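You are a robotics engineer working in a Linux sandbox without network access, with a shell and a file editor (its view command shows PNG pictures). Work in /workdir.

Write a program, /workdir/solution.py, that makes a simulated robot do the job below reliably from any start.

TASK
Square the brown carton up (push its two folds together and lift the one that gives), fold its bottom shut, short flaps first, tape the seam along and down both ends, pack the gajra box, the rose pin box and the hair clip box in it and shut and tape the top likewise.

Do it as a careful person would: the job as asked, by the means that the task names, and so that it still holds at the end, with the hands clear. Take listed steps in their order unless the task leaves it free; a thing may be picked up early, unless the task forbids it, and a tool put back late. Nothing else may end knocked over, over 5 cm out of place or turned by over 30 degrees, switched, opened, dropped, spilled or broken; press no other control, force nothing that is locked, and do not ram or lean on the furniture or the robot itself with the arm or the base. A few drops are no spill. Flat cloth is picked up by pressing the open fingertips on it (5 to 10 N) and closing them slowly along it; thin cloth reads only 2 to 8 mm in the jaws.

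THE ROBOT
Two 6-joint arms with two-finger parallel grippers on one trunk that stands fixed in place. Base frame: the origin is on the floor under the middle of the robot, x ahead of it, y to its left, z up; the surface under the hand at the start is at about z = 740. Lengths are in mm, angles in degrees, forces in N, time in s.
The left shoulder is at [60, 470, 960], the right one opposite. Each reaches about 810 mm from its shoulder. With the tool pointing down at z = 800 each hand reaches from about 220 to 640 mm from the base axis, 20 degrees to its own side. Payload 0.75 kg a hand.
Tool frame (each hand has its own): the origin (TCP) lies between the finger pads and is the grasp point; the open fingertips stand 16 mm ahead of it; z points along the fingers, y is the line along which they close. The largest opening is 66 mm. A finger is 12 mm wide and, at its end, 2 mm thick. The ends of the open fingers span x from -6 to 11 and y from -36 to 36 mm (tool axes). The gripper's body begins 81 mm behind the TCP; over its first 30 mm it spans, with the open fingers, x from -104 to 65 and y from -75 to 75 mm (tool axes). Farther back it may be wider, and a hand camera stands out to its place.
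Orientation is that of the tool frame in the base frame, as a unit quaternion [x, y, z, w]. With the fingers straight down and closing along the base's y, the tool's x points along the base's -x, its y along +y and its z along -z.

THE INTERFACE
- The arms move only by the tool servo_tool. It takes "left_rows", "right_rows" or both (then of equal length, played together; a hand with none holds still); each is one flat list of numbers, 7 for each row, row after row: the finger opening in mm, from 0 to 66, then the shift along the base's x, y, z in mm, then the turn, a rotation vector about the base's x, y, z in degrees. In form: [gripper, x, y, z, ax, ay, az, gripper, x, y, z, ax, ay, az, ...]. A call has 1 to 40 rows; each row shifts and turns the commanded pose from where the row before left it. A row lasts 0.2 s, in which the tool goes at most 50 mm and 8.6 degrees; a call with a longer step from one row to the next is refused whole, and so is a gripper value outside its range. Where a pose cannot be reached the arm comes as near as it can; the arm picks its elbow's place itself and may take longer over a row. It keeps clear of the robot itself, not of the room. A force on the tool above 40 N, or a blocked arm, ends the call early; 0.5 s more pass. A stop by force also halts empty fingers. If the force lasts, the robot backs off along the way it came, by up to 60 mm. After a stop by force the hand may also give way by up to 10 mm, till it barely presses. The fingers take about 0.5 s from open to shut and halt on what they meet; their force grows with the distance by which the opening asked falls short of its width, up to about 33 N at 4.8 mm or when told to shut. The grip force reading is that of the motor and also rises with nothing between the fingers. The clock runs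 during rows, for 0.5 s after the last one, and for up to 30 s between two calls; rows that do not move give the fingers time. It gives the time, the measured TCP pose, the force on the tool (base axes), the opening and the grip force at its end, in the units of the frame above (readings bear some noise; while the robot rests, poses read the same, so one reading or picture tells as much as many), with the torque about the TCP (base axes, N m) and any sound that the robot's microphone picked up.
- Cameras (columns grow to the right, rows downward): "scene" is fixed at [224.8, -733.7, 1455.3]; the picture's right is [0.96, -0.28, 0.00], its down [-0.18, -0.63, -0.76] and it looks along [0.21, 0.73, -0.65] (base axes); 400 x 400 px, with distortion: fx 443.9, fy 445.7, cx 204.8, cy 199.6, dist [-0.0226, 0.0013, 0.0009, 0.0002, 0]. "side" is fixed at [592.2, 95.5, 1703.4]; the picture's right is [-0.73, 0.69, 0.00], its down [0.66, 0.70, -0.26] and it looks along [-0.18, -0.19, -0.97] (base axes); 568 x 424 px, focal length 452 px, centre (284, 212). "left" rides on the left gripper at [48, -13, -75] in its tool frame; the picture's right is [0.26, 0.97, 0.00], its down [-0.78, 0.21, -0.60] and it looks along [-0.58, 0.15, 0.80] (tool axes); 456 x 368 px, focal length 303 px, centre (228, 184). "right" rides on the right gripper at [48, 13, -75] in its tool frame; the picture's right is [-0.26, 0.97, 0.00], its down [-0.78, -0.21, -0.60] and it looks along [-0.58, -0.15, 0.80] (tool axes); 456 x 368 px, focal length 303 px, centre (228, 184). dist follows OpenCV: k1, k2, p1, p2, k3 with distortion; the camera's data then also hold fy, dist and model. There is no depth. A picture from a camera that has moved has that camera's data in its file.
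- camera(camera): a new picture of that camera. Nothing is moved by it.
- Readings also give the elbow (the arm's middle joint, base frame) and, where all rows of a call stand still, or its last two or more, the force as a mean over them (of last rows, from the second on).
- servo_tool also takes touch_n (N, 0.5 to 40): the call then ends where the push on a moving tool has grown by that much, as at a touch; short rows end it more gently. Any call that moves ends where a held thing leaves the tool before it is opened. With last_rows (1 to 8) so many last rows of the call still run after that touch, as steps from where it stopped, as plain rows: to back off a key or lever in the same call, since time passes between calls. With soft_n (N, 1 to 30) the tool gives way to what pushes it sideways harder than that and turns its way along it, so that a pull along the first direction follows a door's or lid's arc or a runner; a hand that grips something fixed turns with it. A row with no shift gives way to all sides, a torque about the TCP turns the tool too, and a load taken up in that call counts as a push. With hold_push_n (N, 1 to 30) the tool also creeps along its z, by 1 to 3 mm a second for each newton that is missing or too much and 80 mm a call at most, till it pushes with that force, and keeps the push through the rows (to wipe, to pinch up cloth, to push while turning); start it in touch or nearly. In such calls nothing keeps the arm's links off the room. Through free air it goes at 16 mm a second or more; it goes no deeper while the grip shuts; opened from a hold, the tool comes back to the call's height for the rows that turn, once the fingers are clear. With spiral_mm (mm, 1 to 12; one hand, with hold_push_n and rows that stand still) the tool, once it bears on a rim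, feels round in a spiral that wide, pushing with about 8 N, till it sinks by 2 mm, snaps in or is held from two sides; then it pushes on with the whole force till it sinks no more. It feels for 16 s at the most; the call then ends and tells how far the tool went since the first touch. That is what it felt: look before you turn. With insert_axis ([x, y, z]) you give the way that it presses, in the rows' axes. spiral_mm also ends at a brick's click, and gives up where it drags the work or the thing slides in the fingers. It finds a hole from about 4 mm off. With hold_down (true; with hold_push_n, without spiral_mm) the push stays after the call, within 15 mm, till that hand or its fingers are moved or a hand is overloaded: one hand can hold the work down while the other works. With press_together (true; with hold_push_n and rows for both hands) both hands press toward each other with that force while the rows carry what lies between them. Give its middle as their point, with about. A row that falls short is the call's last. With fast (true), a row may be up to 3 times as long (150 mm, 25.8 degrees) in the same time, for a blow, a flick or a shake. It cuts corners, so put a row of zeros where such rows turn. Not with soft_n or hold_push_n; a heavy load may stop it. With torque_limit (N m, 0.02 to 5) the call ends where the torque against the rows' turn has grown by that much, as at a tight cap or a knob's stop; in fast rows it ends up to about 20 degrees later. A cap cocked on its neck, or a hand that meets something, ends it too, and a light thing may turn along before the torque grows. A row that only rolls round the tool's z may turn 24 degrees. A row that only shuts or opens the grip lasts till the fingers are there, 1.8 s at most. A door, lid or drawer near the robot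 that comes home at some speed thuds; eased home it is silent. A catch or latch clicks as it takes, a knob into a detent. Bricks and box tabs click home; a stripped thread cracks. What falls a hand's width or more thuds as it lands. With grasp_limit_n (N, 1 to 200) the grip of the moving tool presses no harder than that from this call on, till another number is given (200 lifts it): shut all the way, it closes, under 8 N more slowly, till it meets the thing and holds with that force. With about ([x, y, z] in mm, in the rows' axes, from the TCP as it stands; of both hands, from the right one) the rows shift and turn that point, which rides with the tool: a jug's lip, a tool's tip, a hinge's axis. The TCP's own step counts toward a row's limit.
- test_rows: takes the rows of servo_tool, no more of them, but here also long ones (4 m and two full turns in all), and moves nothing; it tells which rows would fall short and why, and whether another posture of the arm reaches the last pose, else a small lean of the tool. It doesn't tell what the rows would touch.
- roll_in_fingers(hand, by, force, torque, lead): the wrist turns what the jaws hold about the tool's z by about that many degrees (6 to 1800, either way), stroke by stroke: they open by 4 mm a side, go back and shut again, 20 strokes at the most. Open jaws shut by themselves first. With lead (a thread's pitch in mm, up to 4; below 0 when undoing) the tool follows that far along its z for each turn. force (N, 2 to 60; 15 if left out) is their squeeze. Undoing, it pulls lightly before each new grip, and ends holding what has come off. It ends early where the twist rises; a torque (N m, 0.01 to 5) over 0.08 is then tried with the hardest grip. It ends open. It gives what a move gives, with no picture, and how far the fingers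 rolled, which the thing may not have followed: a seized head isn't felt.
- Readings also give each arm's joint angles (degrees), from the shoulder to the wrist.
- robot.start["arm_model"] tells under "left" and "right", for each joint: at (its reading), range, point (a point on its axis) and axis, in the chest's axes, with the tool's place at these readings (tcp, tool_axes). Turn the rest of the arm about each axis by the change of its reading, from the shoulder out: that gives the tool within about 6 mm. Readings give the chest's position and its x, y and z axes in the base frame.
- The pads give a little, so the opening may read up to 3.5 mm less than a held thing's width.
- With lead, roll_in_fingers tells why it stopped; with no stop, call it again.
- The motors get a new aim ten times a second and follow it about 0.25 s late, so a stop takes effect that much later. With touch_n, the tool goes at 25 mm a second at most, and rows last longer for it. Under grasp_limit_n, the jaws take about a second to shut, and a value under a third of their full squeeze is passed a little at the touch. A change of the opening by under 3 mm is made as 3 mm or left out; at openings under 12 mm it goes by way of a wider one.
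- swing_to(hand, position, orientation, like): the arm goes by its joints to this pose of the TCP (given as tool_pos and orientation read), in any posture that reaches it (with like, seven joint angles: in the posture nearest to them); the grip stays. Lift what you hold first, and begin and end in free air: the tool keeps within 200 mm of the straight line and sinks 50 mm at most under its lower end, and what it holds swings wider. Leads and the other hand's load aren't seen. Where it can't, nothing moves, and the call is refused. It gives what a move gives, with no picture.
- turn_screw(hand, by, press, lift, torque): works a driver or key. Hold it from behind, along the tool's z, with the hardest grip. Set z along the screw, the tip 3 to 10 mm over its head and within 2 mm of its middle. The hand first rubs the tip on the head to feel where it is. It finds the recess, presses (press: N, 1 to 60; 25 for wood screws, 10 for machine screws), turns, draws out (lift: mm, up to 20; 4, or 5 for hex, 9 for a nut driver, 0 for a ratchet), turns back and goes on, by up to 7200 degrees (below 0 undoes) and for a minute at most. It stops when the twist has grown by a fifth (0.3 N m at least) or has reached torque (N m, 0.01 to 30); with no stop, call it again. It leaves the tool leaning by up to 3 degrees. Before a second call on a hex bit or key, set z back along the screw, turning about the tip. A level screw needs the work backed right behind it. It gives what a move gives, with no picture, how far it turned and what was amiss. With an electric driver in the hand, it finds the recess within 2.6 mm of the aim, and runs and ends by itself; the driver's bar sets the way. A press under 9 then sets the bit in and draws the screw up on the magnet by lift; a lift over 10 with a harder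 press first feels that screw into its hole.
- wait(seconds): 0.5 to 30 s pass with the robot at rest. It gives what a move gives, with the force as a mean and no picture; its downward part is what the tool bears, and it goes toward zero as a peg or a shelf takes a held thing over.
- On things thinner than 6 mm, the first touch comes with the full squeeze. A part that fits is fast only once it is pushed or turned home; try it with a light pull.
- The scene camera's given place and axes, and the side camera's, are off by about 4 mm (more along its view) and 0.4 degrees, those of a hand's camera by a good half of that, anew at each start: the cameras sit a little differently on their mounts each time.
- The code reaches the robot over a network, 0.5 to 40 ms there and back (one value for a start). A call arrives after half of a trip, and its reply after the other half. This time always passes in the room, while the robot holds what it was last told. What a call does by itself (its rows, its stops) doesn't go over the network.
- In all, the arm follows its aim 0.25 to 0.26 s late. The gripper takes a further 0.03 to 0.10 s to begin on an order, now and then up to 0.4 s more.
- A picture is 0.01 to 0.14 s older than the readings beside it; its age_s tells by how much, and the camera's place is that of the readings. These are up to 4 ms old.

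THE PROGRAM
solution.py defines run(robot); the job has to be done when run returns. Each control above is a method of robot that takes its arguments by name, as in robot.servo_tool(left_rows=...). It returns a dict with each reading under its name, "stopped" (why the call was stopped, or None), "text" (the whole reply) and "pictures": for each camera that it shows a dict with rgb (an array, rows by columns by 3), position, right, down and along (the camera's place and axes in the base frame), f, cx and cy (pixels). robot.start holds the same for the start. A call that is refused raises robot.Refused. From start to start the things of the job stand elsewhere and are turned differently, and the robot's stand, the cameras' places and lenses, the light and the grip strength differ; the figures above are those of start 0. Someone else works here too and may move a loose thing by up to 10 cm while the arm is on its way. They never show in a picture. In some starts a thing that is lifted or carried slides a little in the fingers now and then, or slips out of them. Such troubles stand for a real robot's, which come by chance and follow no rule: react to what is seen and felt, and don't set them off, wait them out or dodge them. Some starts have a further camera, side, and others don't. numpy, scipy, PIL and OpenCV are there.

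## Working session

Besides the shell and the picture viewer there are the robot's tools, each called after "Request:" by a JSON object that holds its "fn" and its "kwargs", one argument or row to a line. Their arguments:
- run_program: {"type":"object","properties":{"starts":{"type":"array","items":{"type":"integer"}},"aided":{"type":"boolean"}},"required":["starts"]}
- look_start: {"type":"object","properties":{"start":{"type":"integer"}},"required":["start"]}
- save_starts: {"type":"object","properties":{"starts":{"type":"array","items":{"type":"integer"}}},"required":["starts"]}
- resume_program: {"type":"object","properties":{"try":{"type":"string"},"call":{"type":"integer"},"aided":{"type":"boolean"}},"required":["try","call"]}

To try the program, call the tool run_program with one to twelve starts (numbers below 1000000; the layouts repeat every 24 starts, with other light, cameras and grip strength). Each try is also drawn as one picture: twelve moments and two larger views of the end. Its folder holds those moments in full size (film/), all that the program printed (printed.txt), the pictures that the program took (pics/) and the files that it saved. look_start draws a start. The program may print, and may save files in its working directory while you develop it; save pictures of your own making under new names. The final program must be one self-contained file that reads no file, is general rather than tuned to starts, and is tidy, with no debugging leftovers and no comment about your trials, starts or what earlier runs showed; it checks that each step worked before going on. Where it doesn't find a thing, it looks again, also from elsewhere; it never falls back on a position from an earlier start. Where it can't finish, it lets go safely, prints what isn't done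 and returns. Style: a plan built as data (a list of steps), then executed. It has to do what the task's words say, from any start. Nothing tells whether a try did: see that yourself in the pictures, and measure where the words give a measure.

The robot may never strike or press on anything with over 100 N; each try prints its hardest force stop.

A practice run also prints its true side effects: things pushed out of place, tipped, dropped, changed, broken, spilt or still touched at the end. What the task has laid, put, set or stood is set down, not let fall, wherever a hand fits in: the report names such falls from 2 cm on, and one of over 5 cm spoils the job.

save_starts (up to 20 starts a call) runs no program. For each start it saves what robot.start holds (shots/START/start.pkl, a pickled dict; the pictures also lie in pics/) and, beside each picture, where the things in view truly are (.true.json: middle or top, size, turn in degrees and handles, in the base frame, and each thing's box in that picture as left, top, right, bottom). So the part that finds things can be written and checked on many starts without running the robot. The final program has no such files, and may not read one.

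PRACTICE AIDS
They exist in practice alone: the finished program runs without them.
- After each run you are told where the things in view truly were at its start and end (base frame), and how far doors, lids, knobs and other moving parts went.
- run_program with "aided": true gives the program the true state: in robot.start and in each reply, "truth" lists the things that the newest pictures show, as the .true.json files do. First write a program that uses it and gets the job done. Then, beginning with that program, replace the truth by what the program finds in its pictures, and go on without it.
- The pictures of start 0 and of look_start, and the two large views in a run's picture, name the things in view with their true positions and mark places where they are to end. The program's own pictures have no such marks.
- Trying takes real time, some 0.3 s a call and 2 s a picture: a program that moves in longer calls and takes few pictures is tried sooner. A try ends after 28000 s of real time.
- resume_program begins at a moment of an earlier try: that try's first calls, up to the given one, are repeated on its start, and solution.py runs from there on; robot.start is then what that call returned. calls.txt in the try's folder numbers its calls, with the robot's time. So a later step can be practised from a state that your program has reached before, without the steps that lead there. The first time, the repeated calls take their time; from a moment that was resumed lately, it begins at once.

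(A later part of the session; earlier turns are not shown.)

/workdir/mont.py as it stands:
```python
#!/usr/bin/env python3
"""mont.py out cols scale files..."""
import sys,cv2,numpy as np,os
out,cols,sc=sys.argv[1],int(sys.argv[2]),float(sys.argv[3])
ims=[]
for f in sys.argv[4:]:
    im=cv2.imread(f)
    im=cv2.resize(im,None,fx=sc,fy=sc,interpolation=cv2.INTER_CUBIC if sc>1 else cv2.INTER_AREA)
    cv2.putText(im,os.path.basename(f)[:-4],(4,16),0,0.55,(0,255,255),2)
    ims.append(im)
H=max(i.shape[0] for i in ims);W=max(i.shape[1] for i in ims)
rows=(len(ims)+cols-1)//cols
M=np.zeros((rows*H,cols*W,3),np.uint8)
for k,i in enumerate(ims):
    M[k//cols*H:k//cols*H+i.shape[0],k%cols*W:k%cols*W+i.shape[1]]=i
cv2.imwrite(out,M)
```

```bash
cd /workdir && sed -n '160,362p' src/eyes.py
```

```text
    """Finds the things in the cameras' pictures."""

    def __init__(self, rig):
        self.rig = rig
        self.fixed = [name for name in ("side", "scene") if name in rig.robot.start["pictures"]]
        self.white, self.brown, self.decoys = {}, {}, np.zeros((0, 4, 3))
        self.mount = {name: np.zeros(6) for name in (*HANDS, *self.fixed)}
        self.first = [self.view(hand, rig.robot.start["pictures"].get(hand)) for hand in HANDS]

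    def view(self, camera, picture=None):
        picture = picture or self.rig.robot.camera(camera=camera)["pictures"][camera]
        view = View(camera, picture, self.rig.read_angles(camera) if camera in HANDS else None)
        view.place(self.mount[camera], self.rig.zero.get(camera))
        for hand in HANDS:
            if camera != hand:
                view.hide_arm(hand, self.rig.angles(hand), self.rig.width(hand))
        view.clear[view.outline(PLATE) > 0] = 0
        if camera not in self.white:
            grid = floor_grid(0, np.arange(260, 620, 6), np.arange(-520, 160, 6))
            colours = view.sample(view.log, grid)[view.sample(view.clear, grid) > 0.9]
            grey = colours[(np.ptp(colours, axis=1) < 0.3) & (colours.mean(axis=1) > np.log(85))]
            self.white[camera] = np.median(grey, axis=0) if len(grey) > 30 else np.full(3, 5, np.float32)
        view.white = self.white[camera]
        self.distrust(view)
        if camera in HANDS:
            brightest, grey = view.log.max(axis=2), np.ptp(view.log - view.white, axis=2) < 0.45
            view.clear[brightest < view.log.mean() - np.where(grey, 0.3, 0.8)] = 0
        return view

    def distrust(self, view):
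        """Marks where a view shows other things in the colours that are looked for."""
        view.doubt = dict.fromkeys((*BOXES, "tape"), view.outline(self.decoys) > 0)
        view.doubt["carton"] = self.brown.get(view.camera, np.False_)

    def set_decoys(self, views, *faces):
        self.decoys = np.concatenate(faces)
        for view in views:
            self.distrust(view)

    def views(self):
        return [self.view(camera) for camera in self.fixed]

    def find_leaflet(self, views):
        """Finds the pattern of its paper, which is brighter than the table."""
        along, across, up = np.arange(470, 760, 3.0), np.arange(-620, 280, 8.0), np.arange(-30, 296, 12.0)
        blank = np.float32(Leaflet.is_blank(np.arange(-30, 31) * 8, up[:, None]))
        papers = [np.clip(((view.log - view.white).min(axis=2) - 0.14) / 0.08, -1, 1) * view.clear for view in views]
        found = []
        for yaw in range(-12, 13, 2):
            grid, slope = floor_grid(yaw, along, across), Leaflet(0, 0, yaw).axes()[:, 2]
            score = sum(cv2.matchTemplate(view.sample(paper, grid + slope * height), row[None], cv2.TM_CCORR)
                        for height, row in zip(up, blank - blank.mean()) for view, paper in zip(views, papers))
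            i, j = np.unravel_index(score.argmax(), score.shape)
            found.append((score.max(), *grid[i, j + 30, :2], yaw))
        return Leaflet(*max(found)[1:])

    def find_edge(self, views, yaw, along, across, things, faint=0):
        """How far toward yaw the table's top goes or, with only faint edges in sight, how far it can be seen."""
        grid, strength, seen = floor_grid(yaw, along, across), 0, 0
        bare = np.all([block.distance(grid) > 22 for thing in things for block in thing.blocks()], axis=0)
        for view in views:
            layers = np.dstack([view.log, view.clear * (np.ptp(view.log - view.white, axis=2) < 0.35)])
            near, far = (np.mean([view.sample(layers, grid + az(yaw) * d * side) for d in (3, 8, 13)], axis=0)
                         for side in (-1, 1))
            step, known = (far - near)[..., :3], (near[..., 3] > 0.9) & (far[..., 3] > 0.6)
            step = np.dstack([np.clip(step.mean(axis=2), -0.2, 0.2), 4 * np.clip(np.diff(step, axis=2), -0.05, 0.05)])
            step = cv2.blur(step * (known & bare)[..., None], (15, 1))
            strength, seen = strength + np.linalg.norm(step, axis=2).sum(axis=1), seen + known.mean(axis=1)
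        strength = np.maximum(strength - np.median(strength), 0)
        if strength.max() < faint:
            return along[seen >= 0.2 * seen.max()][-1]
        first = np.argmax(strength > 0.7 * strength.max())
        return along[first + np.argmax(strength[first:first + 5])]

    def search(self, views, things, region, keys=POSE):
        """The best of these shapes anywhere in a region of the table, or None."""
        xs, ys = np.arange(*region[0], 6.0), np.arange(*region[1], 6.0)
        size = things[0].corners()
        grid = floor_grid(0, xs, ys, size[:, 2].mean())
        seen = sum(view.sample(np.maximum(view.evidence(things[0].colour()), 0), grid) for view in views)
        seen = cv2.GaussianBlur(seen, (0, 0), size[:, :2].std(axis=0).mean() / 10)
        i, j = np.unravel_index(seen.argmax(), seen.shape)
        starts = [replace(thing, x=xs[i] + thing.x, y=ys[j] + thing.y) for thing in things]
        match = Match(views, starts[0], 110)
        found = max((match.climb(start, 16, 4, keys, pull=0) for start in starts), key=match.score)
        found = self.refine(views, found, keys)
        for view in views if len(views) > 1 else ():
            found = found or self.search([view], things, region, keys)
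        return found

    def refine(self, views, thing, keys=POSE, step=4):
        """The pose near the given one, or None where the thing is not seen there."""
        match = Match(views, thing, 25 + 6 * step)
        found = match.climb(thing, step, keys=keys)
        share, area = match.share(found)
        return found if share > 0.55 and area > 1200 else None

    def find_gun(self, views, rolls, carton):
        """The gun with any of these rolls, on the right half of the table or else on the left. The fixed cameras
        alone will do only if they show enough of its handle to tell how it is turned."""
        for view in views:
            hidden = cv2.dilate(view.outline(carton.faces()), np.ones((3, 3))) > 0
            view.doubt.update(red=hidden, tape=view.doubt["tape"] | hidden)
        guesses = [Gun(*-Gun(0, 0, yaw, roll).point(*reddest, 0)[:2], yaw, roll)
                   for yaw, roll, reddest in product(range(-150, 181, 30), rolls, ((35, 8), (-80, -18)))]
        for region, least in (((-690, -280), 0.75), ((-760, -230), 0.65), ((-230, 300), 0.75)):
            found = self.search(views, guesses, ((200, 760), region))
            share, area = Match(views, found, 10).share(found) if found else (0, 0)
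            if share > least and area > 4000:
                handle = max(view.sample(view.evidence("red"), found.point([(-105, -18, 0)])) for view in views)
                return found if handle > 0 or len(views) > len(self.fixed) else None

    def has_moved(self, thing):
        match = Match(self.views(), thing, 100)
        share, area = match.share(thing)
        return area > 1200 and (share < 0.3 or match.climb(thing, 8, 2, pull=2).apart(thing) > 15)

    def out_of_view(self, hand):
        """A resting pose in which the arm hides little of the table."""
        grid, options = floor_grid(0, np.arange(250, 620, 20), np.arange(-600, 250, 20), 780), []
        for waist in (-40, -20, 0, 20):
            q = vec(waist, -22, 112, 0, 90, 0)
            views = [View(camera, self.rig.robot.start["pictures"][camera]) for camera in self.fixed]
            for view in views:
                view.hide_arm(hand, q, 66)
            visible = sum(view.sample(view.clear, grid).mean() for view in views)
            options.append((visible - abs(waist - 10) / 4000, waist, q))
        return Way(*chain(hand, max(options)[2])[:2], 66)

    def calibrate(self, views, things):
        """Finds the errors of the arms' joints and of the cameras' mounts from outlines seen from many sides.
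        The things' poses, and how far blur moves each one's outline, are found along with them."""
        spread = np.concatenate([(1.3, 0.7, 0.7, 3.5, 2.5, 3)] * 2 + [(1.5, 1.5, 2, 0.2, 0.2, 0.2)] * 2
                                + [(3, 3, 5, 0.3, 0.3, 0.3)] * len(self.fixed) + [(12, 12, 5, 1)] * len(things))

        def arrange(x):
            zeros, mounts, shifts = np.split(x, (12, len(x) - 4 * len(things)))
            zeros, mounts = dict(zip(HANDS, zeros.reshape(-1, 6))), dict(zip(self.mount, mounts.reshape(-1, 6)))
            for view in views:
                view.place(mounts[view.camera], zeros.get(view.camera))
            return zeros, mounts, [(replace(thing, x=thing.x + dx, y=thing.y + dy, yaw=thing.yaw + turn), blur)
                                   for thing, (dx, dy, turn, blur) in zip(things, shifts.reshape(-1, 4))]

        def misses(x, rims):
            frames, parts = [(thing.at(), rot(Z, -thing.yaw), blur) for thing, blur in arrange(x)[2]], [4 * x / spread]
            for view, i, points, normals, pixels in rims:
                origin, axes, blur = frames[i]
                parts.append(np.sum((view.project(origin + points @ axes) - pixels) * normals, axis=1) + blur)
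            return np.concatenate(parts)

        def loss(z):
            """Outlying points count less; the expected spread counts in full."""
            soft = np.where(np.arange(len(z)) < len(spread), 0, z) + 1
            return np.array([2 * z / (1 + soft**0.5), soft**-0.5, np.where(soft > 1, -0.5 * soft**-1.5, 0)])

        x = np.zeros(len(spread))
        for reach in (45, 20, 10, 5):
            rims = [(view, i, *rim) for i, (thing, _) in enumerate(arrange(x)[2]) for view in views
                    if (rim := view.rim(thing, reach))]
            x = least_squares(misses, x, args=(rims,), loss=loss, f_scale=reach / 4, x_scale=spread, max_nfev=8).x
        zeros, self.mount, _ = arrange(x)
        for hand in HANDS:
            self.rig.set_zero(hand, zeros[hand])

    def learn_background(self, views, carton):
        """Notes what else has the carton's colour."""
        for view in views:
            brown = np.uint8(view.evidence("carton") > 0)
            brown[cv2.dilate(view.outline(carton.faces()), np.ones((9, 9))) > 0] = 0
            self.brown[view.camera] = cv2.dilate(brown, np.ones((3, 3))) > 0

    def close_look(self, hand, thing):
        """Where a thing is as the hand's own camera sees it; None if it is no longer there."""
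        seen = self.refine([self.view(hand)], thing)
        return seen if seen and seen.apart(thing) < 25 else None

    def sight_along(self, carton):
        """Finds the dark line of the seam in the camera of the left hand, which holds the carton's near end.
        Returns a function that finds the gun's nose in that camera, measured from the seam."""
        empty = self.view("left")
        empty.doubt = {}
        dark = np.clip(cv2.morphologyEx(empty.log.mean(axis=2), cv2.MORPH_BLACKHAT, np.ones((11, 11))), 0.04, 0.3)
        asides = np.array(list(product(np.arange(-20, 20.1, 0.5), repeat=2)))
        middles = vec(carton.at(95, 0, carton.top()), carton.at(-70, 0, carton.top()))
        ends = middles + asides[..., None] * az(carton.yaw + 90)
        score = empty.sample(dark, np.linspace(ends[:, 0], ends[:, 1], 60, axis=1)).mean(axis=1)
        far = asides[np.argmax(score - np.abs(asides).sum(axis=1) / 400), 1]
        near = np.ones((5, 5))
        brown = cv2.dilate(np.uint8(empty.evidence("tape") > 0), near) > 0

        def find(nose):
            view = self.view("left")
            log = view.log - np.median(view.log - empty.log, axis=(0, 1))
            changed = np.maximum(cv2.erode(empty.log, near) - log, log - cv2.dilate(empty.log, near)).max(axis=2) > 0.2
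            view.clear[changed], view.doubt = 1, {}
            sheen = (np.abs(log - empty.log).max(axis=2) > 0.3) & (view.evidence("tape") < 0)
            view.origin, view.doubt = view.origin - az(carton.yaw + 90) * far, {"tape": brown & ~changed | sheen}
            match = Match([view], nose, 130)
            found = max((match.climb(replace(nose, aside=aside, swing=aside / 3.3), 8, keys=("aside", "z", "swing"))
                         for aside in range(-75, 76, 25)), key=match.score)
            share, area = match.share(found)
            return found if share > 0.7 and area > 500 else None
        return find
```

```bash
cd /workdir && cat off.py | cut -c1-220; tail -32 runs/135_start130/log.txt | cut -c1-200; ls runs/135_start130/pics/*.png | tail -30 | xargs -n1 basename | tr '\n' ' '
```

```text
"""offline replay of a run's pictures: jobs(run,step) yields (job, feed)"""
import pickle,sys,glob,json,zlib,os,builtins
from PIL import Image
exec(''.join(open(f'/workdir/src/{f}.py').read() for f in('head','core','shapes','eyes','moves','job','main')))
_d=open('/workdir/src/dev.py').read(); TRUTH={}
exec(_d[_d.index('def true_carton'):_d.index('def status')]); exec(_d[_d.index('def flat'):_d.index('def run(')])
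np.set_printoptions(precision=0,suppress=True,linewidth=200)
class Feed:
    Refused=KeyError
    def __init__(s,d):
        s.SN,s.SH=pickle.load(open(d+'/data.pkl','rb')); fs=sorted((f for f in glob.glob(d+'/pics/*.png')),key=lambda f:int(os.path.basename(f).split('_')[0]))
        cams=[c for _,c,_,_ in s.SH]; names=[f.split('_')[-1][:-4] for f in fs]
        k=[i for i in range(len(fs)) if names[i:i+len(cams)]==cams][-1]; s.fs=fs[k:k+len(cams)]; s.i=0
    def seek(s,n): s.i=[i for i,x in enumerate(s.SH) if x[0]>n][0]
    def camera(s,camera):
        while s.SH[s.i][1]!=camera: s.i+=1
        s.n,_,r,T=s.SH[s.i]; f=s.file=s.fs[s.i]; s.i+=1; s.job.rig.reading=r; TRUTH.clear(); TRUTH.update(T)
        p=json.load(open(f[:-3]+'json')); p['rgb']=np.array(Image.open(f).convert('RGB')); return {'pictures':{camera:p}}
def jobs(run,*steps):
    for d in sorted(glob.glob(f'/workdir/runs/{run}'+'*'*('start' not in run)),key=lambda d:(d.split('_start')[0],int(d.split('start')[1]))):
        feed=Feed(d)
        for j,(i,t,n,st) in enumerate(feed.SN):
            if i in steps:
                job=unflat(pickle.loads(zlib.decompress(st))[0]); job.eyes.rig=job.rig; upgrade(job); job.rig.robot=feed; feed.job=job
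                feed.end=feed.SN[j+1][2] if j+1<len(feed.SN) else 1e9
                try: feed.seek(n)
                except IndexError: continue
                yield f"{d.split('/')[-1].replace('start','')}/{i}",job,feed
== 11 raise_flap  [383|152] T 372,-158,148 sh87 f78,0,80,-0
== 12 shut_long_flaps  [383|152] T 372,-158,148 sh87 f78,0,80,-0
== 13 tack_seam  [463|187] L[291 -3 909] e[-3 -2 3] F[0 -2 21] g65.3 lag30 T 367,-24,161 sh88 f90,90,90,90
   STOPPED stopped in row 27 (right hand): the held thing left the tool; the commanded pose is now the measured one
!! TROUBLE ['carry_gun:1821', 'go:1115', 'glide:1106', 'must:1101']
   [489|199] L[290 -4 912] e[-3 -2 6] F[-2 2 6] g65.6 R[455 -301 974] e[0 0 0] F[1 0 0] g0.0 T 367,-24,161 sh88 f90,85,90,87 roller[-179. -251. -167.] lean-87 sw-76 tw75 rel[-75. -5. -44.] in[-18. 237
Trying to shut and tape the bottom: stopped in row 27 (right hand): the held thing left the tool.
== 8 fetch_gun  [506|207] T 370,-26,161 sh88 f88,53,88,53 roller[-179. -248. -170.] lean-83 sw-76 tw76 rel[-79. -44. -43.] in[201. 314. 60.]
   STOPPED stopped in row 1 (right hand): the held thing left the tool; the commanded pose is now the measured one
  gun red t 205,-712,71 err -259,-610,13
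  gun red t 203,-717,70 err -261,-614,12
!! TROUBLE ['fetch_gun:1804', 'handle_gun:1761', 'pick:1139']
   [813|285] T 354,-9,159 sh88 f88,53,88,53 roller[-112. -159. -15.] lean-155 sw-65 tw-80 rel[67. 57. -29.] in[322. -32. 60.]
Trying to shut and tape the bottom: the right hand cannot get at the fallen gun.
== 8 fetch_gun  [848|289] T 354,-9,159 sh88 f88,53,88,53 roller[-112. -159. -15.] lean-155 sw-65 tw-80 rel[67. 58. -29.] in[322. -31. 61.]
   STOPPED stopped in row 1 (right hand): the held thing left the tool; the commanded pose is now the measured one
  gun red t 209,-718,71 err -233,-620,-1
  gun red t 216,-738,88 err -226,-640,16
  gun red t 232,-720,-267 err -210,-622,21
!! TROUBLE ['fetch_gun:1804', 'handle_gun:1761', 'pick:1139']
   [1245|395] T 334,-1,155 sh88 f88,53,88,53 roller[-150. -154. -15.] lean164 sw-67 tw-82 rel[61. 66. -40.] in[322. -35. -13.]
Trying to shut and tape the bottom: the right hand cannot get at the fallen gun.
== 8 fetch_gun  [1280|399] T 334,-1,155 sh88 f88,53,88,53 roller[-150. -154. -15.] lean164 sw-67 tw-82 rel[61. 66. -40.] in[323. -35. -14.]
  gun red t 198,-706,60 err -244,-608,-12
  gun red t 202,-720,68 err -240,-622,-4
  gun red t 204,-716,69 err -238,-618,-3
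  gun red t 206,-712,70 err -236,-614,-2
!! TROUBLE ['fetch_gun:1804', 'handle_gun:1761', 'pick:1139']
   [1681|504] T 334,-1,155 sh88 f88,53,88,53 roller[-150. -154. -15.] lean164 sw-67 tw-82 rel[61. 66. -40.] in[322. -33. -15.]
!! FAILED Cap('the right hand cannot get at the fallen gun') ['run:2443', 'execute:2252', 'f:2436']
[1681|506] T 334,-1,155 sh88 f88,53,88,53 roller[-150. -154. -15.] lean164 sw-67 tw-82 rel[61. 66. -40.] in[322. -33. -15.]
real 2434s
482_right.png 483_side.png 484_scene.png 486_left.png 488_right.png 489_side.png 490_scene.png 499_side.png 500_scene.png 502_left.png 504_right.png 505_side.png 506_scene.png 508_left.png 510_right.png 511_side.png 512_scene.png 521_side.png 522_scene.png 524_left.png 526_right.png 527_side.png 528_scene.png 530_left.png 532_right.png 533_side.png 534_scene.png 537_scene.png 538_side.png 539_scene.png 
```

```bash
cd /workdir/runs/135_start130/pics && ls *.png | awk -F_ '$1>200 && $1<300' | tr '\n' ' '; python3 ../../../mont.py ../../../m.png 4 0.7 $(ls *.png | awk -F_ '$1>225 && $1<300' | head -14) 533_side.png 534_scene.png
```

```text
210_side.png 211_scene.png 212_side.png 213_scene.png 214_left.png 215_side.png 216_scene.png 218_side.png 219_scene.png 225_scene.png 234_side.png 235_scene.png 243_side.png 244_scene.png 253_side.png 254_scene.png 256_left.png 258_right.png 259_side.png 260_scene.png 262_left.png 264_right.png 265_side.png 266_scene.png 276_side.png 277_scene.png 279_left.png 281_right.png 282_side.png 283_scene.png 285_left.png 287_right.png 288_side.png 289_scene.png 299_side.png 
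```

View /workdir/m.png

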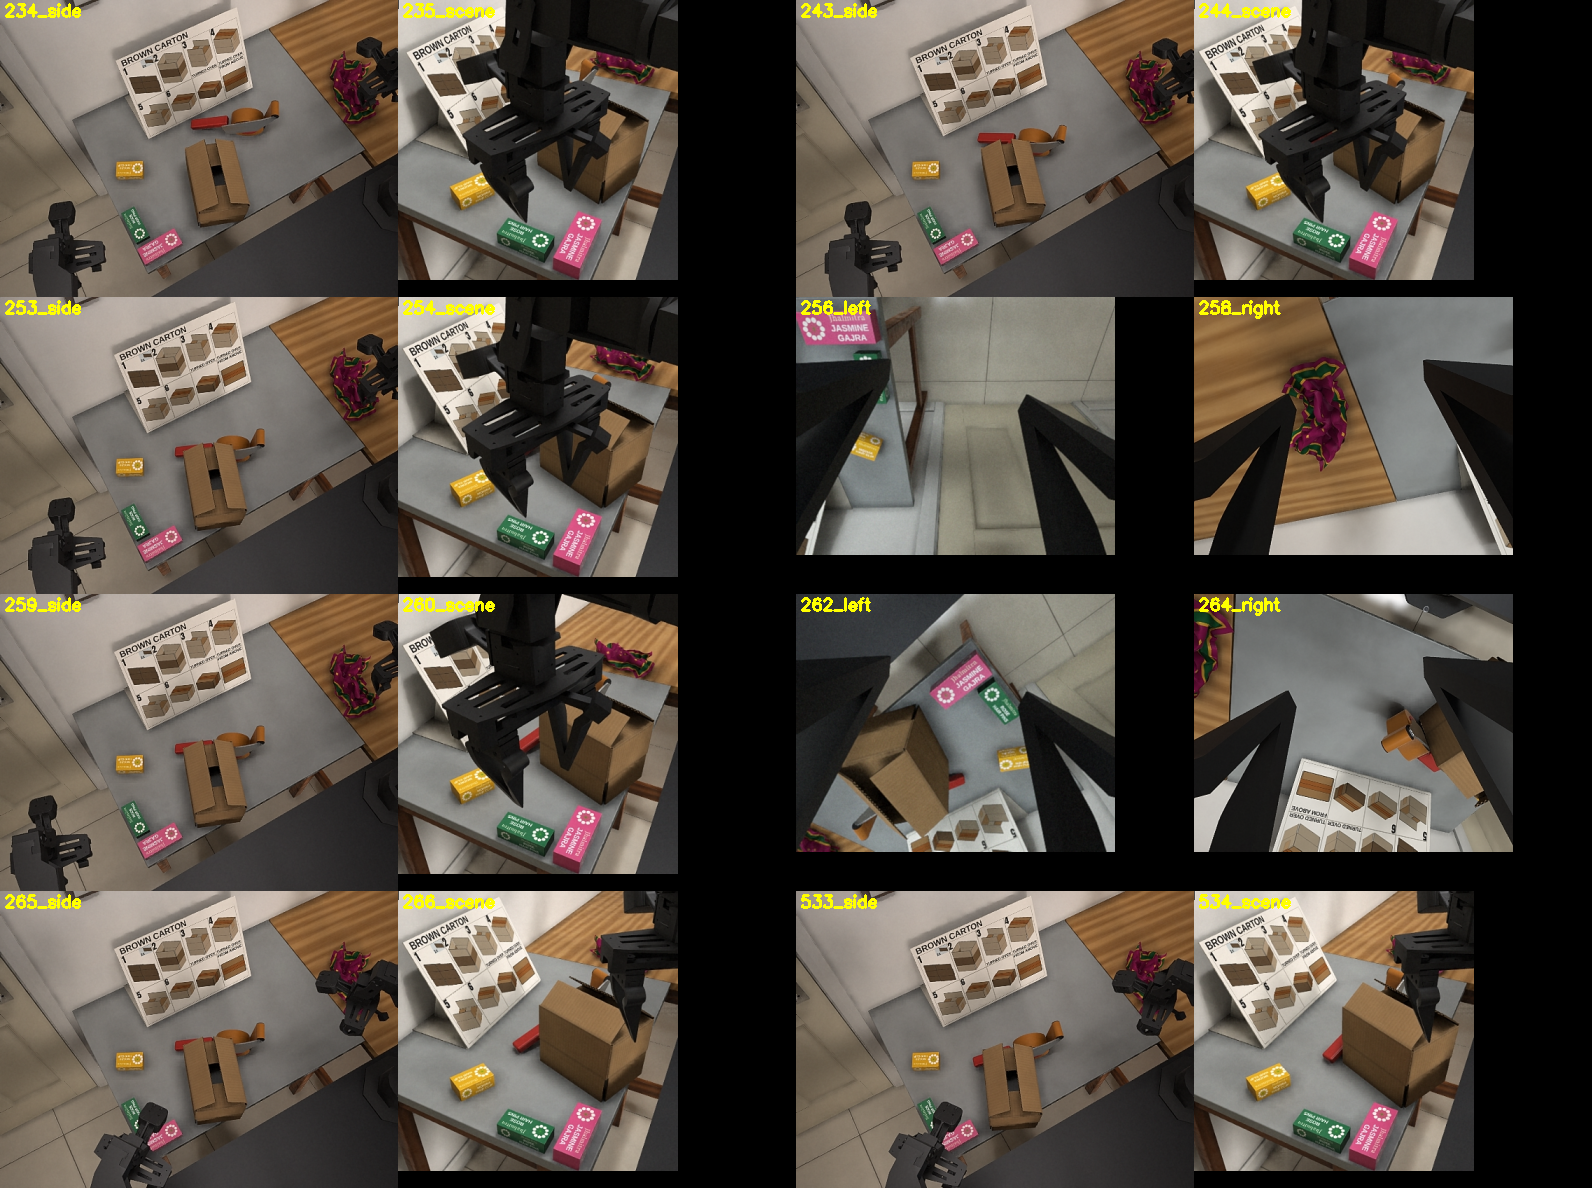

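```bash
cd /workdir/runs && for s in 131 135 138; do ls 135_start$s/pics/*.png | sed -n '5,11p'; done > /tmp/l.txt; grep -v left /tmp/l.txt | xargs -n1 basename | tr '\n' ' '; python3 ../mont.py ../m.png 5 0.7 $(grep -v left /tmp/l.txt) $(ls 135_start134/pics/*scene.png | sed -n '2p') $(ls 135_start134/pics/*scene.png | tail -4); grep -n "gun " 135_start134/log.txt | head -5 | cut -c1-150
```

```text
004_scene.png 008_right.png 009_scene.png 014_right.png 015_scene.png 004_scene.png 009_right.png 010_scene.png 015_right.png 016_scene.png 004_scene.png 008_right.png 009_scene.png 014_right.png 015_scene.png 3:  gun red t 416,-460,17 err -0,9,3
16:== 8 fetch_gun  [297|100] T 366,-163,146 sh89 f0,0,-0,-0
26:  gun red t 402,-448,29 err -14,21,15
31:== 8 fetch_gun  [457|165] T 352,-20,160 sh90 f87,53,87,53
40:  gun red t 439,-500,28 err 10,-29,12
```

View /workdir/m.png

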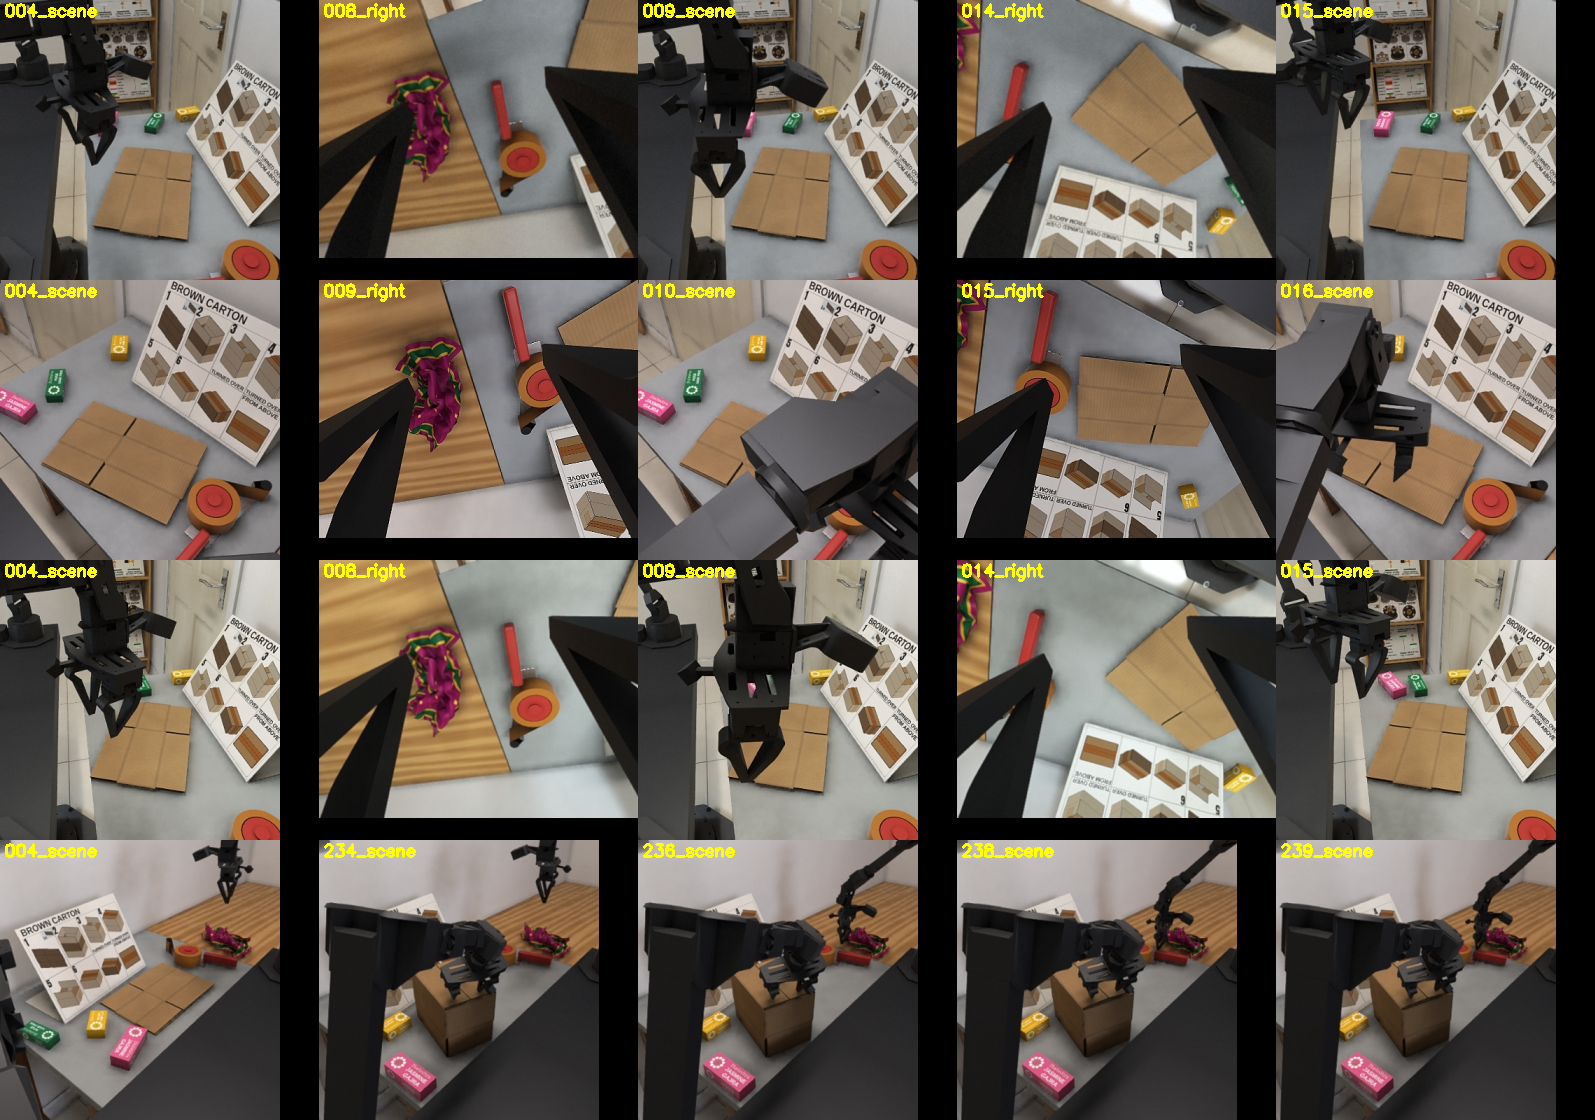

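```bash
cd /workdir && sed -n '1,159p' src/eyes.py; sed -n '66,125p' src/shapes.py; sed -n '20,96p' src/job.py
```

```text
# ---------------------------------------------------------------- seeing

# hue of (log R/G, log G/B), how far it may stray either way, and the least saturation
COLOURS = {"carton": (56, 15, 0.22), "gajra box": (-25, 17, 0.2), "hair clip box": (84, 13, 0.35),
           "rose pin box": (152, 30, 0.16), "red": (5, 13, 0.5), "tape": (56, 16, 0.5)}
POSE = ("x", "y", "yaw")
PLATE = np.array([quad(vec(x, y, 830), X * 60, Y * 100) for x in (112, -8) for y in range(-600, 601, 200)])


class View:
    """A picture with its camera."""

    def __init__(self, camera, picture, q=None):
        self.camera, self.lens, self.q = camera, picture, q
        self.place(np.zeros(6))
        self.log = np.log(cv2.GaussianBlur(picture["rgb"].astype(np.float32), (0, 0), 0.6) + 6)
        self.clear = np.ones(self.log.shape[:2], np.float32)
        self.white, self.doubt = np.zeros(3, np.float32), {}

    def place(self, mount, zero=None):
        """Corrects the camera's pose by a shift and a turn on its mount, and by its arm's zero errors."""
        axes = vec(*(self.lens[key] for key in ("right", "down", "along")))
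        self.origin, self.axes = self.lens["position"] + mount[:3] @ axes, rmat(mount[3:]) @ axes
        if zero is not None:
            (read, A), (true, B) = (chain(self.camera, q)[:2] for q in (self.q, self.q + zero))
            self.origin, self.axes = true + B @ A.T @ (self.origin - read), self.axes @ A @ B.T

    def project(self, points):
        p = (points - self.origin) @ self.axes.T
        p = p[..., :2] / np.maximum(p[..., 2:], 8)
        r2 = np.minimum((p**2).sum(axis=-1, keepdims=True), 1)
        p = p * (1 + self.lens.get("dist", [0])[0] * r2)
        return p * (self.lens["f"], self.lens.get("fy", self.lens["f"])) + (self.lens["cx"], self.lens["cy"]) - 0.5

    def sample(self, image, points):
        pixels = self.project(points).astype(np.float32)
        return cv2.remap(image, pixels[..., 0], pixels[..., 1], cv2.INTER_LINEAR)

    def outline(self, faces, corner=(0, 0), shape=None, zoom=1):
        """The mask of these faces in the picture, or in an enlarged window of it."""
        mask = np.zeros(shape or self.clear.shape, np.uint8)
        for face in np.rint(((self.project(faces) - corner + 0.5) * zoom - 0.5) * 16).astype(np.int32):
            cv2.fillConvexPoly(mask, face, 1, shift=4)
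        return mask

    def hide(self, points, radius):
        """Leaves out what balls round these points cover."""
        for pixel, depth in zip(self.project(points), (points - self.origin) @ self.axes[2]):
            if depth > radius:
                size = int(self.lens["f"] * radius / depth + 1)
                cv2.circle(self.clear, tuple(pixel.astype(int).tolist()), size, 0, -1)

    def hide_arm(self, hand, q, opening):
        tip, R, places, _ = chain(hand, q)
        for a, b, radius in ((places[0] - Z * 110, places[0], 70), (places[0], places[2], 60),
                             (places[2], places[3], 45), (places[3], tip - R[:, 2] * 110, 42)):
            self.hide(np.linspace(a, b, 10), radius)
        points = tip + hand_points(opening) @ R.T
        self.hide(points[:30], 12)
        self.hide(points[30:], 24)

    def evidence(self, colour):
        """For each pixel, from 1 where it has this colour to -1 where it has not; 0 where it tells nothing."""
        hue, stray, least = COLOURS[colour]
        r, g, b = np.moveaxis(self.log - self.white, 2, 0)
        along, across = (r - g) * cos(hue) + (g - b) * sin(hue), (g - b) * cos(hue) - (r - g) * sin(hue)
        bright = r if colour == "red" else (r + g + b) / 3 * (colour in BOXES)
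        least = least * np.clip(1 - 2 * bright, 0.5, 1)
        match = np.minimum((along - least) / (0.5 * least), (along * sin(stray) + 0.03 - np.abs(across)) / 0.05)
        glare = ((self.log.max(axis=2) > np.log(250)) | (bright > 0.3)) & (match < 0)
        known = self.clear * ~glare * ~self.doubt.get(colour, np.False_)
        return (np.clip(match, -1, 1) * known).astype(np.float32)

    def stripe(self, place, across):
        """How clearly the colour changes at both edges of a tape that lies about at a place; None if it is hidden."""
        points = place + np.arange(-39, 40)[None, :, None] * across
        if self.sample(cv2.erode(self.clear, np.ones((3, 3))), points).min() > 0.9:
            colours = self.sample(cv2.blur(self.log, (3, 3)), points)
            colours = cv2.blur(colours - 0.9 * colours.mean(axis=2, keepdims=True), (5, 1))[0, 2:-2]
            steps = colours[10:] - colours[:-10]
            one, other = steps[:-48], -steps[48:]
            return np.max(np.linalg.norm(one + other, axis=1) - np.linalg.norm(one - other, axis=1)) / 2

    def rim(self, thing, reach):
        """Points on a thing's outline, in its own axes, each with its normal and the pixel where the colour ends."""
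        corners, evidence = thing.corners(), self.evidence(thing.colour())
        depths, pixels = (corners - self.origin) @ self.axes[2], self.project(corners)
        if depths.min() < 30:
            return []
        hull, found = cv2.convexHull(pixels.astype(np.float32), returnPoints=False)[:, 0], []
        span = int(reach * self.lens["f"] / depths.mean()) + 5
        for i, j in zip(hull, np.roll(hull, -1)):
            count = min(int(np.linalg.norm(pixels[j] - pixels[i]) / 7), 14)
            for point in np.linspace(corners[i], corners[j], 2 * count + 1)[1::2]:
                normal = unit(pixels[j] - pixels[i])[::-1] * (1, -1)
                line = np.float32(self.project(point) + np.arange(-span, span, 0.25)[:, None] * normal)
                values = cv2.remap(evidence, line[None, :, 0], line[None, :, 1], cv2.INTER_LINEAR)[0]
                drop = np.convolve(values, np.arange(-14, 15).clip(-1, 1) / 28, "valid")
                if drop.max() > 0.7:
                    found.append(((point - thing.at()) @ rot(Z, thing.yaw), normal, line[14 + drop.argmax()]))
        return [np.array(column) for column in zip(*found)]


class Match:
    """Scores poses of a thing by how much of its colours they cover in some views."""

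    def __init__(self, views, thing, reach):
        self.windows = []
        for view in views:
            scale = view.lens["f"] / np.linalg.norm(thing.at() - view.origin)
            pixels, size = view.project(thing.corners()), view.clear.shape[::-1]
            low = np.clip(pixels.min(axis=0) - reach * scale, 0, size).astype(int)
            high = np.clip(pixels.max(axis=0) + reach * scale, 0, size).astype(int)
            if (high - low).min() > 3:
                zoom, part = int(np.clip(350 // (high - low).max(), 1, 4)), np.s_[low[1]:high[1], low[0]:high[0]]
                evidence = {colour: cv2.resize(view.evidence(colour)[part], None, fx=zoom, fy=zoom) / (zoom * scale)**2
                            for colour, _ in thing.patches(view.origin) if colour}
                self.windows.append((view, low, tuple((high - low)[::-1] * zoom), zoom, evidence))

    def score(self, thing, measure=lambda values: values):
        total = 0.0
        for view, *window, evidence in self.windows:
            hidden = 0
            for colour, faces in thing.patches(view.origin):
                mask = view.outline(faces, *window)
                total += float(measure(evidence[colour][mask > hidden]).sum()) if colour else 0
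                hidden = hidden | mask
        return total

    def share(self, thing):
        """The share of the thing's visible area that has its colour, and that area in mm²."""
        area = self.score(thing, np.abs)
        return 0.5 + 0.5 * self.score(thing) / (area + 1), area

    def climb(self, thing, step, least=0.4, keys=POSE, pull=0.1):
        """The best pose nearby; what the views leave open stays as it was."""
        def value(shift):
            moved = replace(thing, **{key: getattr(thing, key) + d for key, d in zip(keys, shift)})
            return self.score(moved) - pull * shift @ shift, moved

        shift = np.zeros(len(keys))
        best, found = value(shift)
        while step >= least:
            before = best
            for move in np.concatenate([np.eye(len(keys)), -np.eye(len(keys))]) * step:
                score, moved = value(shift + move)
                if score > best:
                    best, found, shift = score, moved, shift + move
            step /= 1 if best > before else 2
        return found


def floor_grid(yaw, along, across, z=TABLE):
    return az(yaw) * along[:, None, None] + az(yaw + 90) * across[None, :, None] + Z * z


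class Eyes:
@dataclass
class Box(Thing):
    name: str
    size: np.ndarray
    foot: float = TABLE

    def blocks(self):
        return [self.block(0, 0, self.foot, self.size)]

    def rim(self):
        """Places along the foot of its long sides."""
        return np.array([self.at(a * self.size[0] / 2, b * self.size[1] / 2, TABLE + 4)
                         for a in np.linspace(-1, 1, 7) for b in (-1, 1)])


@dataclass
class Gun(Thing):
    """The tape gun, its nose toward yaw. Roll is 0 where it lies hub up, 90 standing on the tape and 180 hub down."""
    roll: int = 0

    def axes(self):
        return rot(Z, self.yaw) @ rot(Y, {0: 0, 90: -21, 180: -4}[self.roll]) @ rot(X, -self.roll)

    def point(self, *local):
        return self.at(z=TABLE + 29 + 20 * sin(self.roll)) + vec(*local) @ self.axes().T

    def apart(self, other):
        turn = abs(wrap(self.yaw - other.yaw)) + abs(self.roll - other.roll)
        return np.hypot(self.x - other.x, self.y - other.y) + turn

    def blocks(self):
        """The handle, the roll, the nose and the side plate."""
        parts = (((-89, -18, 0), (128, 22, 36)), ((35, 8.5, 0), (104, 104, 58)), ((115, -35, 0), (76, 56, 56)),
                 ((20, -16, -27), (130, 48, 4)))
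        return [Block(self.point(*centre), self.axes(), size) for centre, size in parts]

    def patches(self, eye):
        side = np.sign((eye - self.point(0, 0, 0)) @ self.axes()[:, 2])
        ring, axle = np.array([az(a) for a in range(0, 390, 30)]), vec(35, 8.5, 2)
        disc = np.array([[ring[0], *ring[i:i + 3]] for i in range(0, 12, 2)])
        band = np.array([[a + Z, b + Z, b - Z, a - Z] for a, b in zip(ring, ring[1:])])
        hub, roll = axle + disc * 38 + Z * 25 * side, axle + np.r_[band, disc + Z * side] * (54, 54, 24)
        plate = [(None, self.point([(-45, -40, -27), (-45, 8, -27), (55, 28, -27), (155, -58, -27)]))]
        red = np.r_[self.blocks()[0].faces(), self.point(*hub)]
        return plate * int(side < 0) + [("red", red), ("tape", self.point(*roll))]


@dataclass
class Nose(Thing):
    """The taped nose of the hanging gun. It travels toward yaw and the handle leans that way. The roller lies aside
    to the left of x, y, z, and the nose is swung to the left."""
    z: float
    lean: float
    aside: float = 0.0
    swing: float = 0.0

    def axes(self):
        return gun_axes(az(self.yaw), self.lean) @ rot(Y, -self.swing)

    def faces(self):
        self.held, self.taped, self.gaps, self.unsure = {}, set(), [], []
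        self.attempt, self.aside, self.felt = 0, 0, False

    # ------------------------------------------------------------ moving

    def obstacles(self, *without):
        things = [*self.furniture, self.carton, self.gun, self.leaflet, *self.boxes.values()]
        things = [thing for thing in things if thing and not any(thing is other for other in without)]
        return [block for thing in things for block in thing.blocks()]

    def other_arm(self, hand):
        other = HANDS[hand == "left"]
        return arm_blocks(other, self.rig.q[other])

    def must(self, **move):
        if not self.rig.move(**move):
            raise Trouble(self.rig.stop.split(";")[0])

    def glide(self, hand, stops, opening, push):
        """Takes a hand by its joints through these postures."""
        path = joint_path([self.rig.q[hand]] + stops)
        self.must(**{hand: [Way(*chain(hand, q)[:2], opening, push) for q in path]}, step=45, turn=8, rest=1, free=0.7)

    def go(self, hand, way, without=(), load=None):
        """Takes a hand through free air to a waypoint, round what is known to be in the way."""
        opening = self.rig.goal[hand].grip if way.grip is None else way.grip
        if self.rig.q[hand][4] < 0:
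            self.rig.swing(hand, self.rig.q[hand] * vec(1, 1, 1, 0, 0, 0) + vec(0, -20, 0, 0, 40, 0))
        first, last = self.rig.q[hand], joints(hand, way.tip, way.R)
        stops = route(hand, first, last, self.obstacles(*without) + self.other_arm(hand), opening, load)
        self.glide(hand, stops[1:], opening, way.push)

    def is_resting(self, hand):
        return np.linalg.norm(self.rig.goal[hand].tip - self.rests[hand].tip) < 20

    def rest(self, *hands):
        for hand in hands or HANDS:
            if not self.is_resting(hand):
                self.go(hand, self.rests[hand])

    def back_off(self, hand, distance, opening=None):
        self.rig.shift(hand, -self.rig.goal[hand].R[:, 2] * distance, opening, step=15)

    def pinch(self, hand, surely=True):
        self.rig.grip(hand, 0)
        if surely and not 1 < self.rig.width(hand) < 9:
            raise Trouble("the fingers did not get the card")

    def pick(self, hand, options, what, *without):
        """The easiest option. If there is none, later attempts use up the margins."""
        for slack in (0, 4, 8, 12)[:1 + self.attempt]:
            found = choose(hand, options, self.obstacles(*without) + self.other_arm(hand), slack)
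            if found is not None:
                return found
        raise Trouble(f"the {hand} hand cannot get at {what}")

    def release(self, hand, opening):
        self.held.pop(hand, None)
        self.rig.move(**{hand: self.rig.goal[hand].shifted(0, opening)}, rest=3, options={"grasp_limit_n": 200})

    def withdraw(self, hand):
        """Takes a hand away from whatever it touches, and puts back what it carries."""
        rig, load = self.rig, self.held.get(hand)
        if np.linalg.norm(rig.pose(hand)[0] - self.rests[hand].tip) < 30 and not load:
            return self.release(hand, 66)
        if load and rig.width(hand) > 12:
            rig.shift(hand, Z * np.clip(965 - rig.goal[hand].tip[2], 70, 200), step=12)
            if isinstance(load[0], Gun):
                self.put_gun()
            else:
                self.put_box(hand, *load)
        else:
            away = Z if rig.goal[hand].push[2] < -14 else -rig.goal[hand].R[:, 2]
            self.release(hand, min(rig.width(hand) + 25, 66))
            rig.move(**{hand: [rig.goal[hand].shifted(away * 80 + Z * up) for up in (0, 30)]}, step=15)
        self.rest(hand)
```

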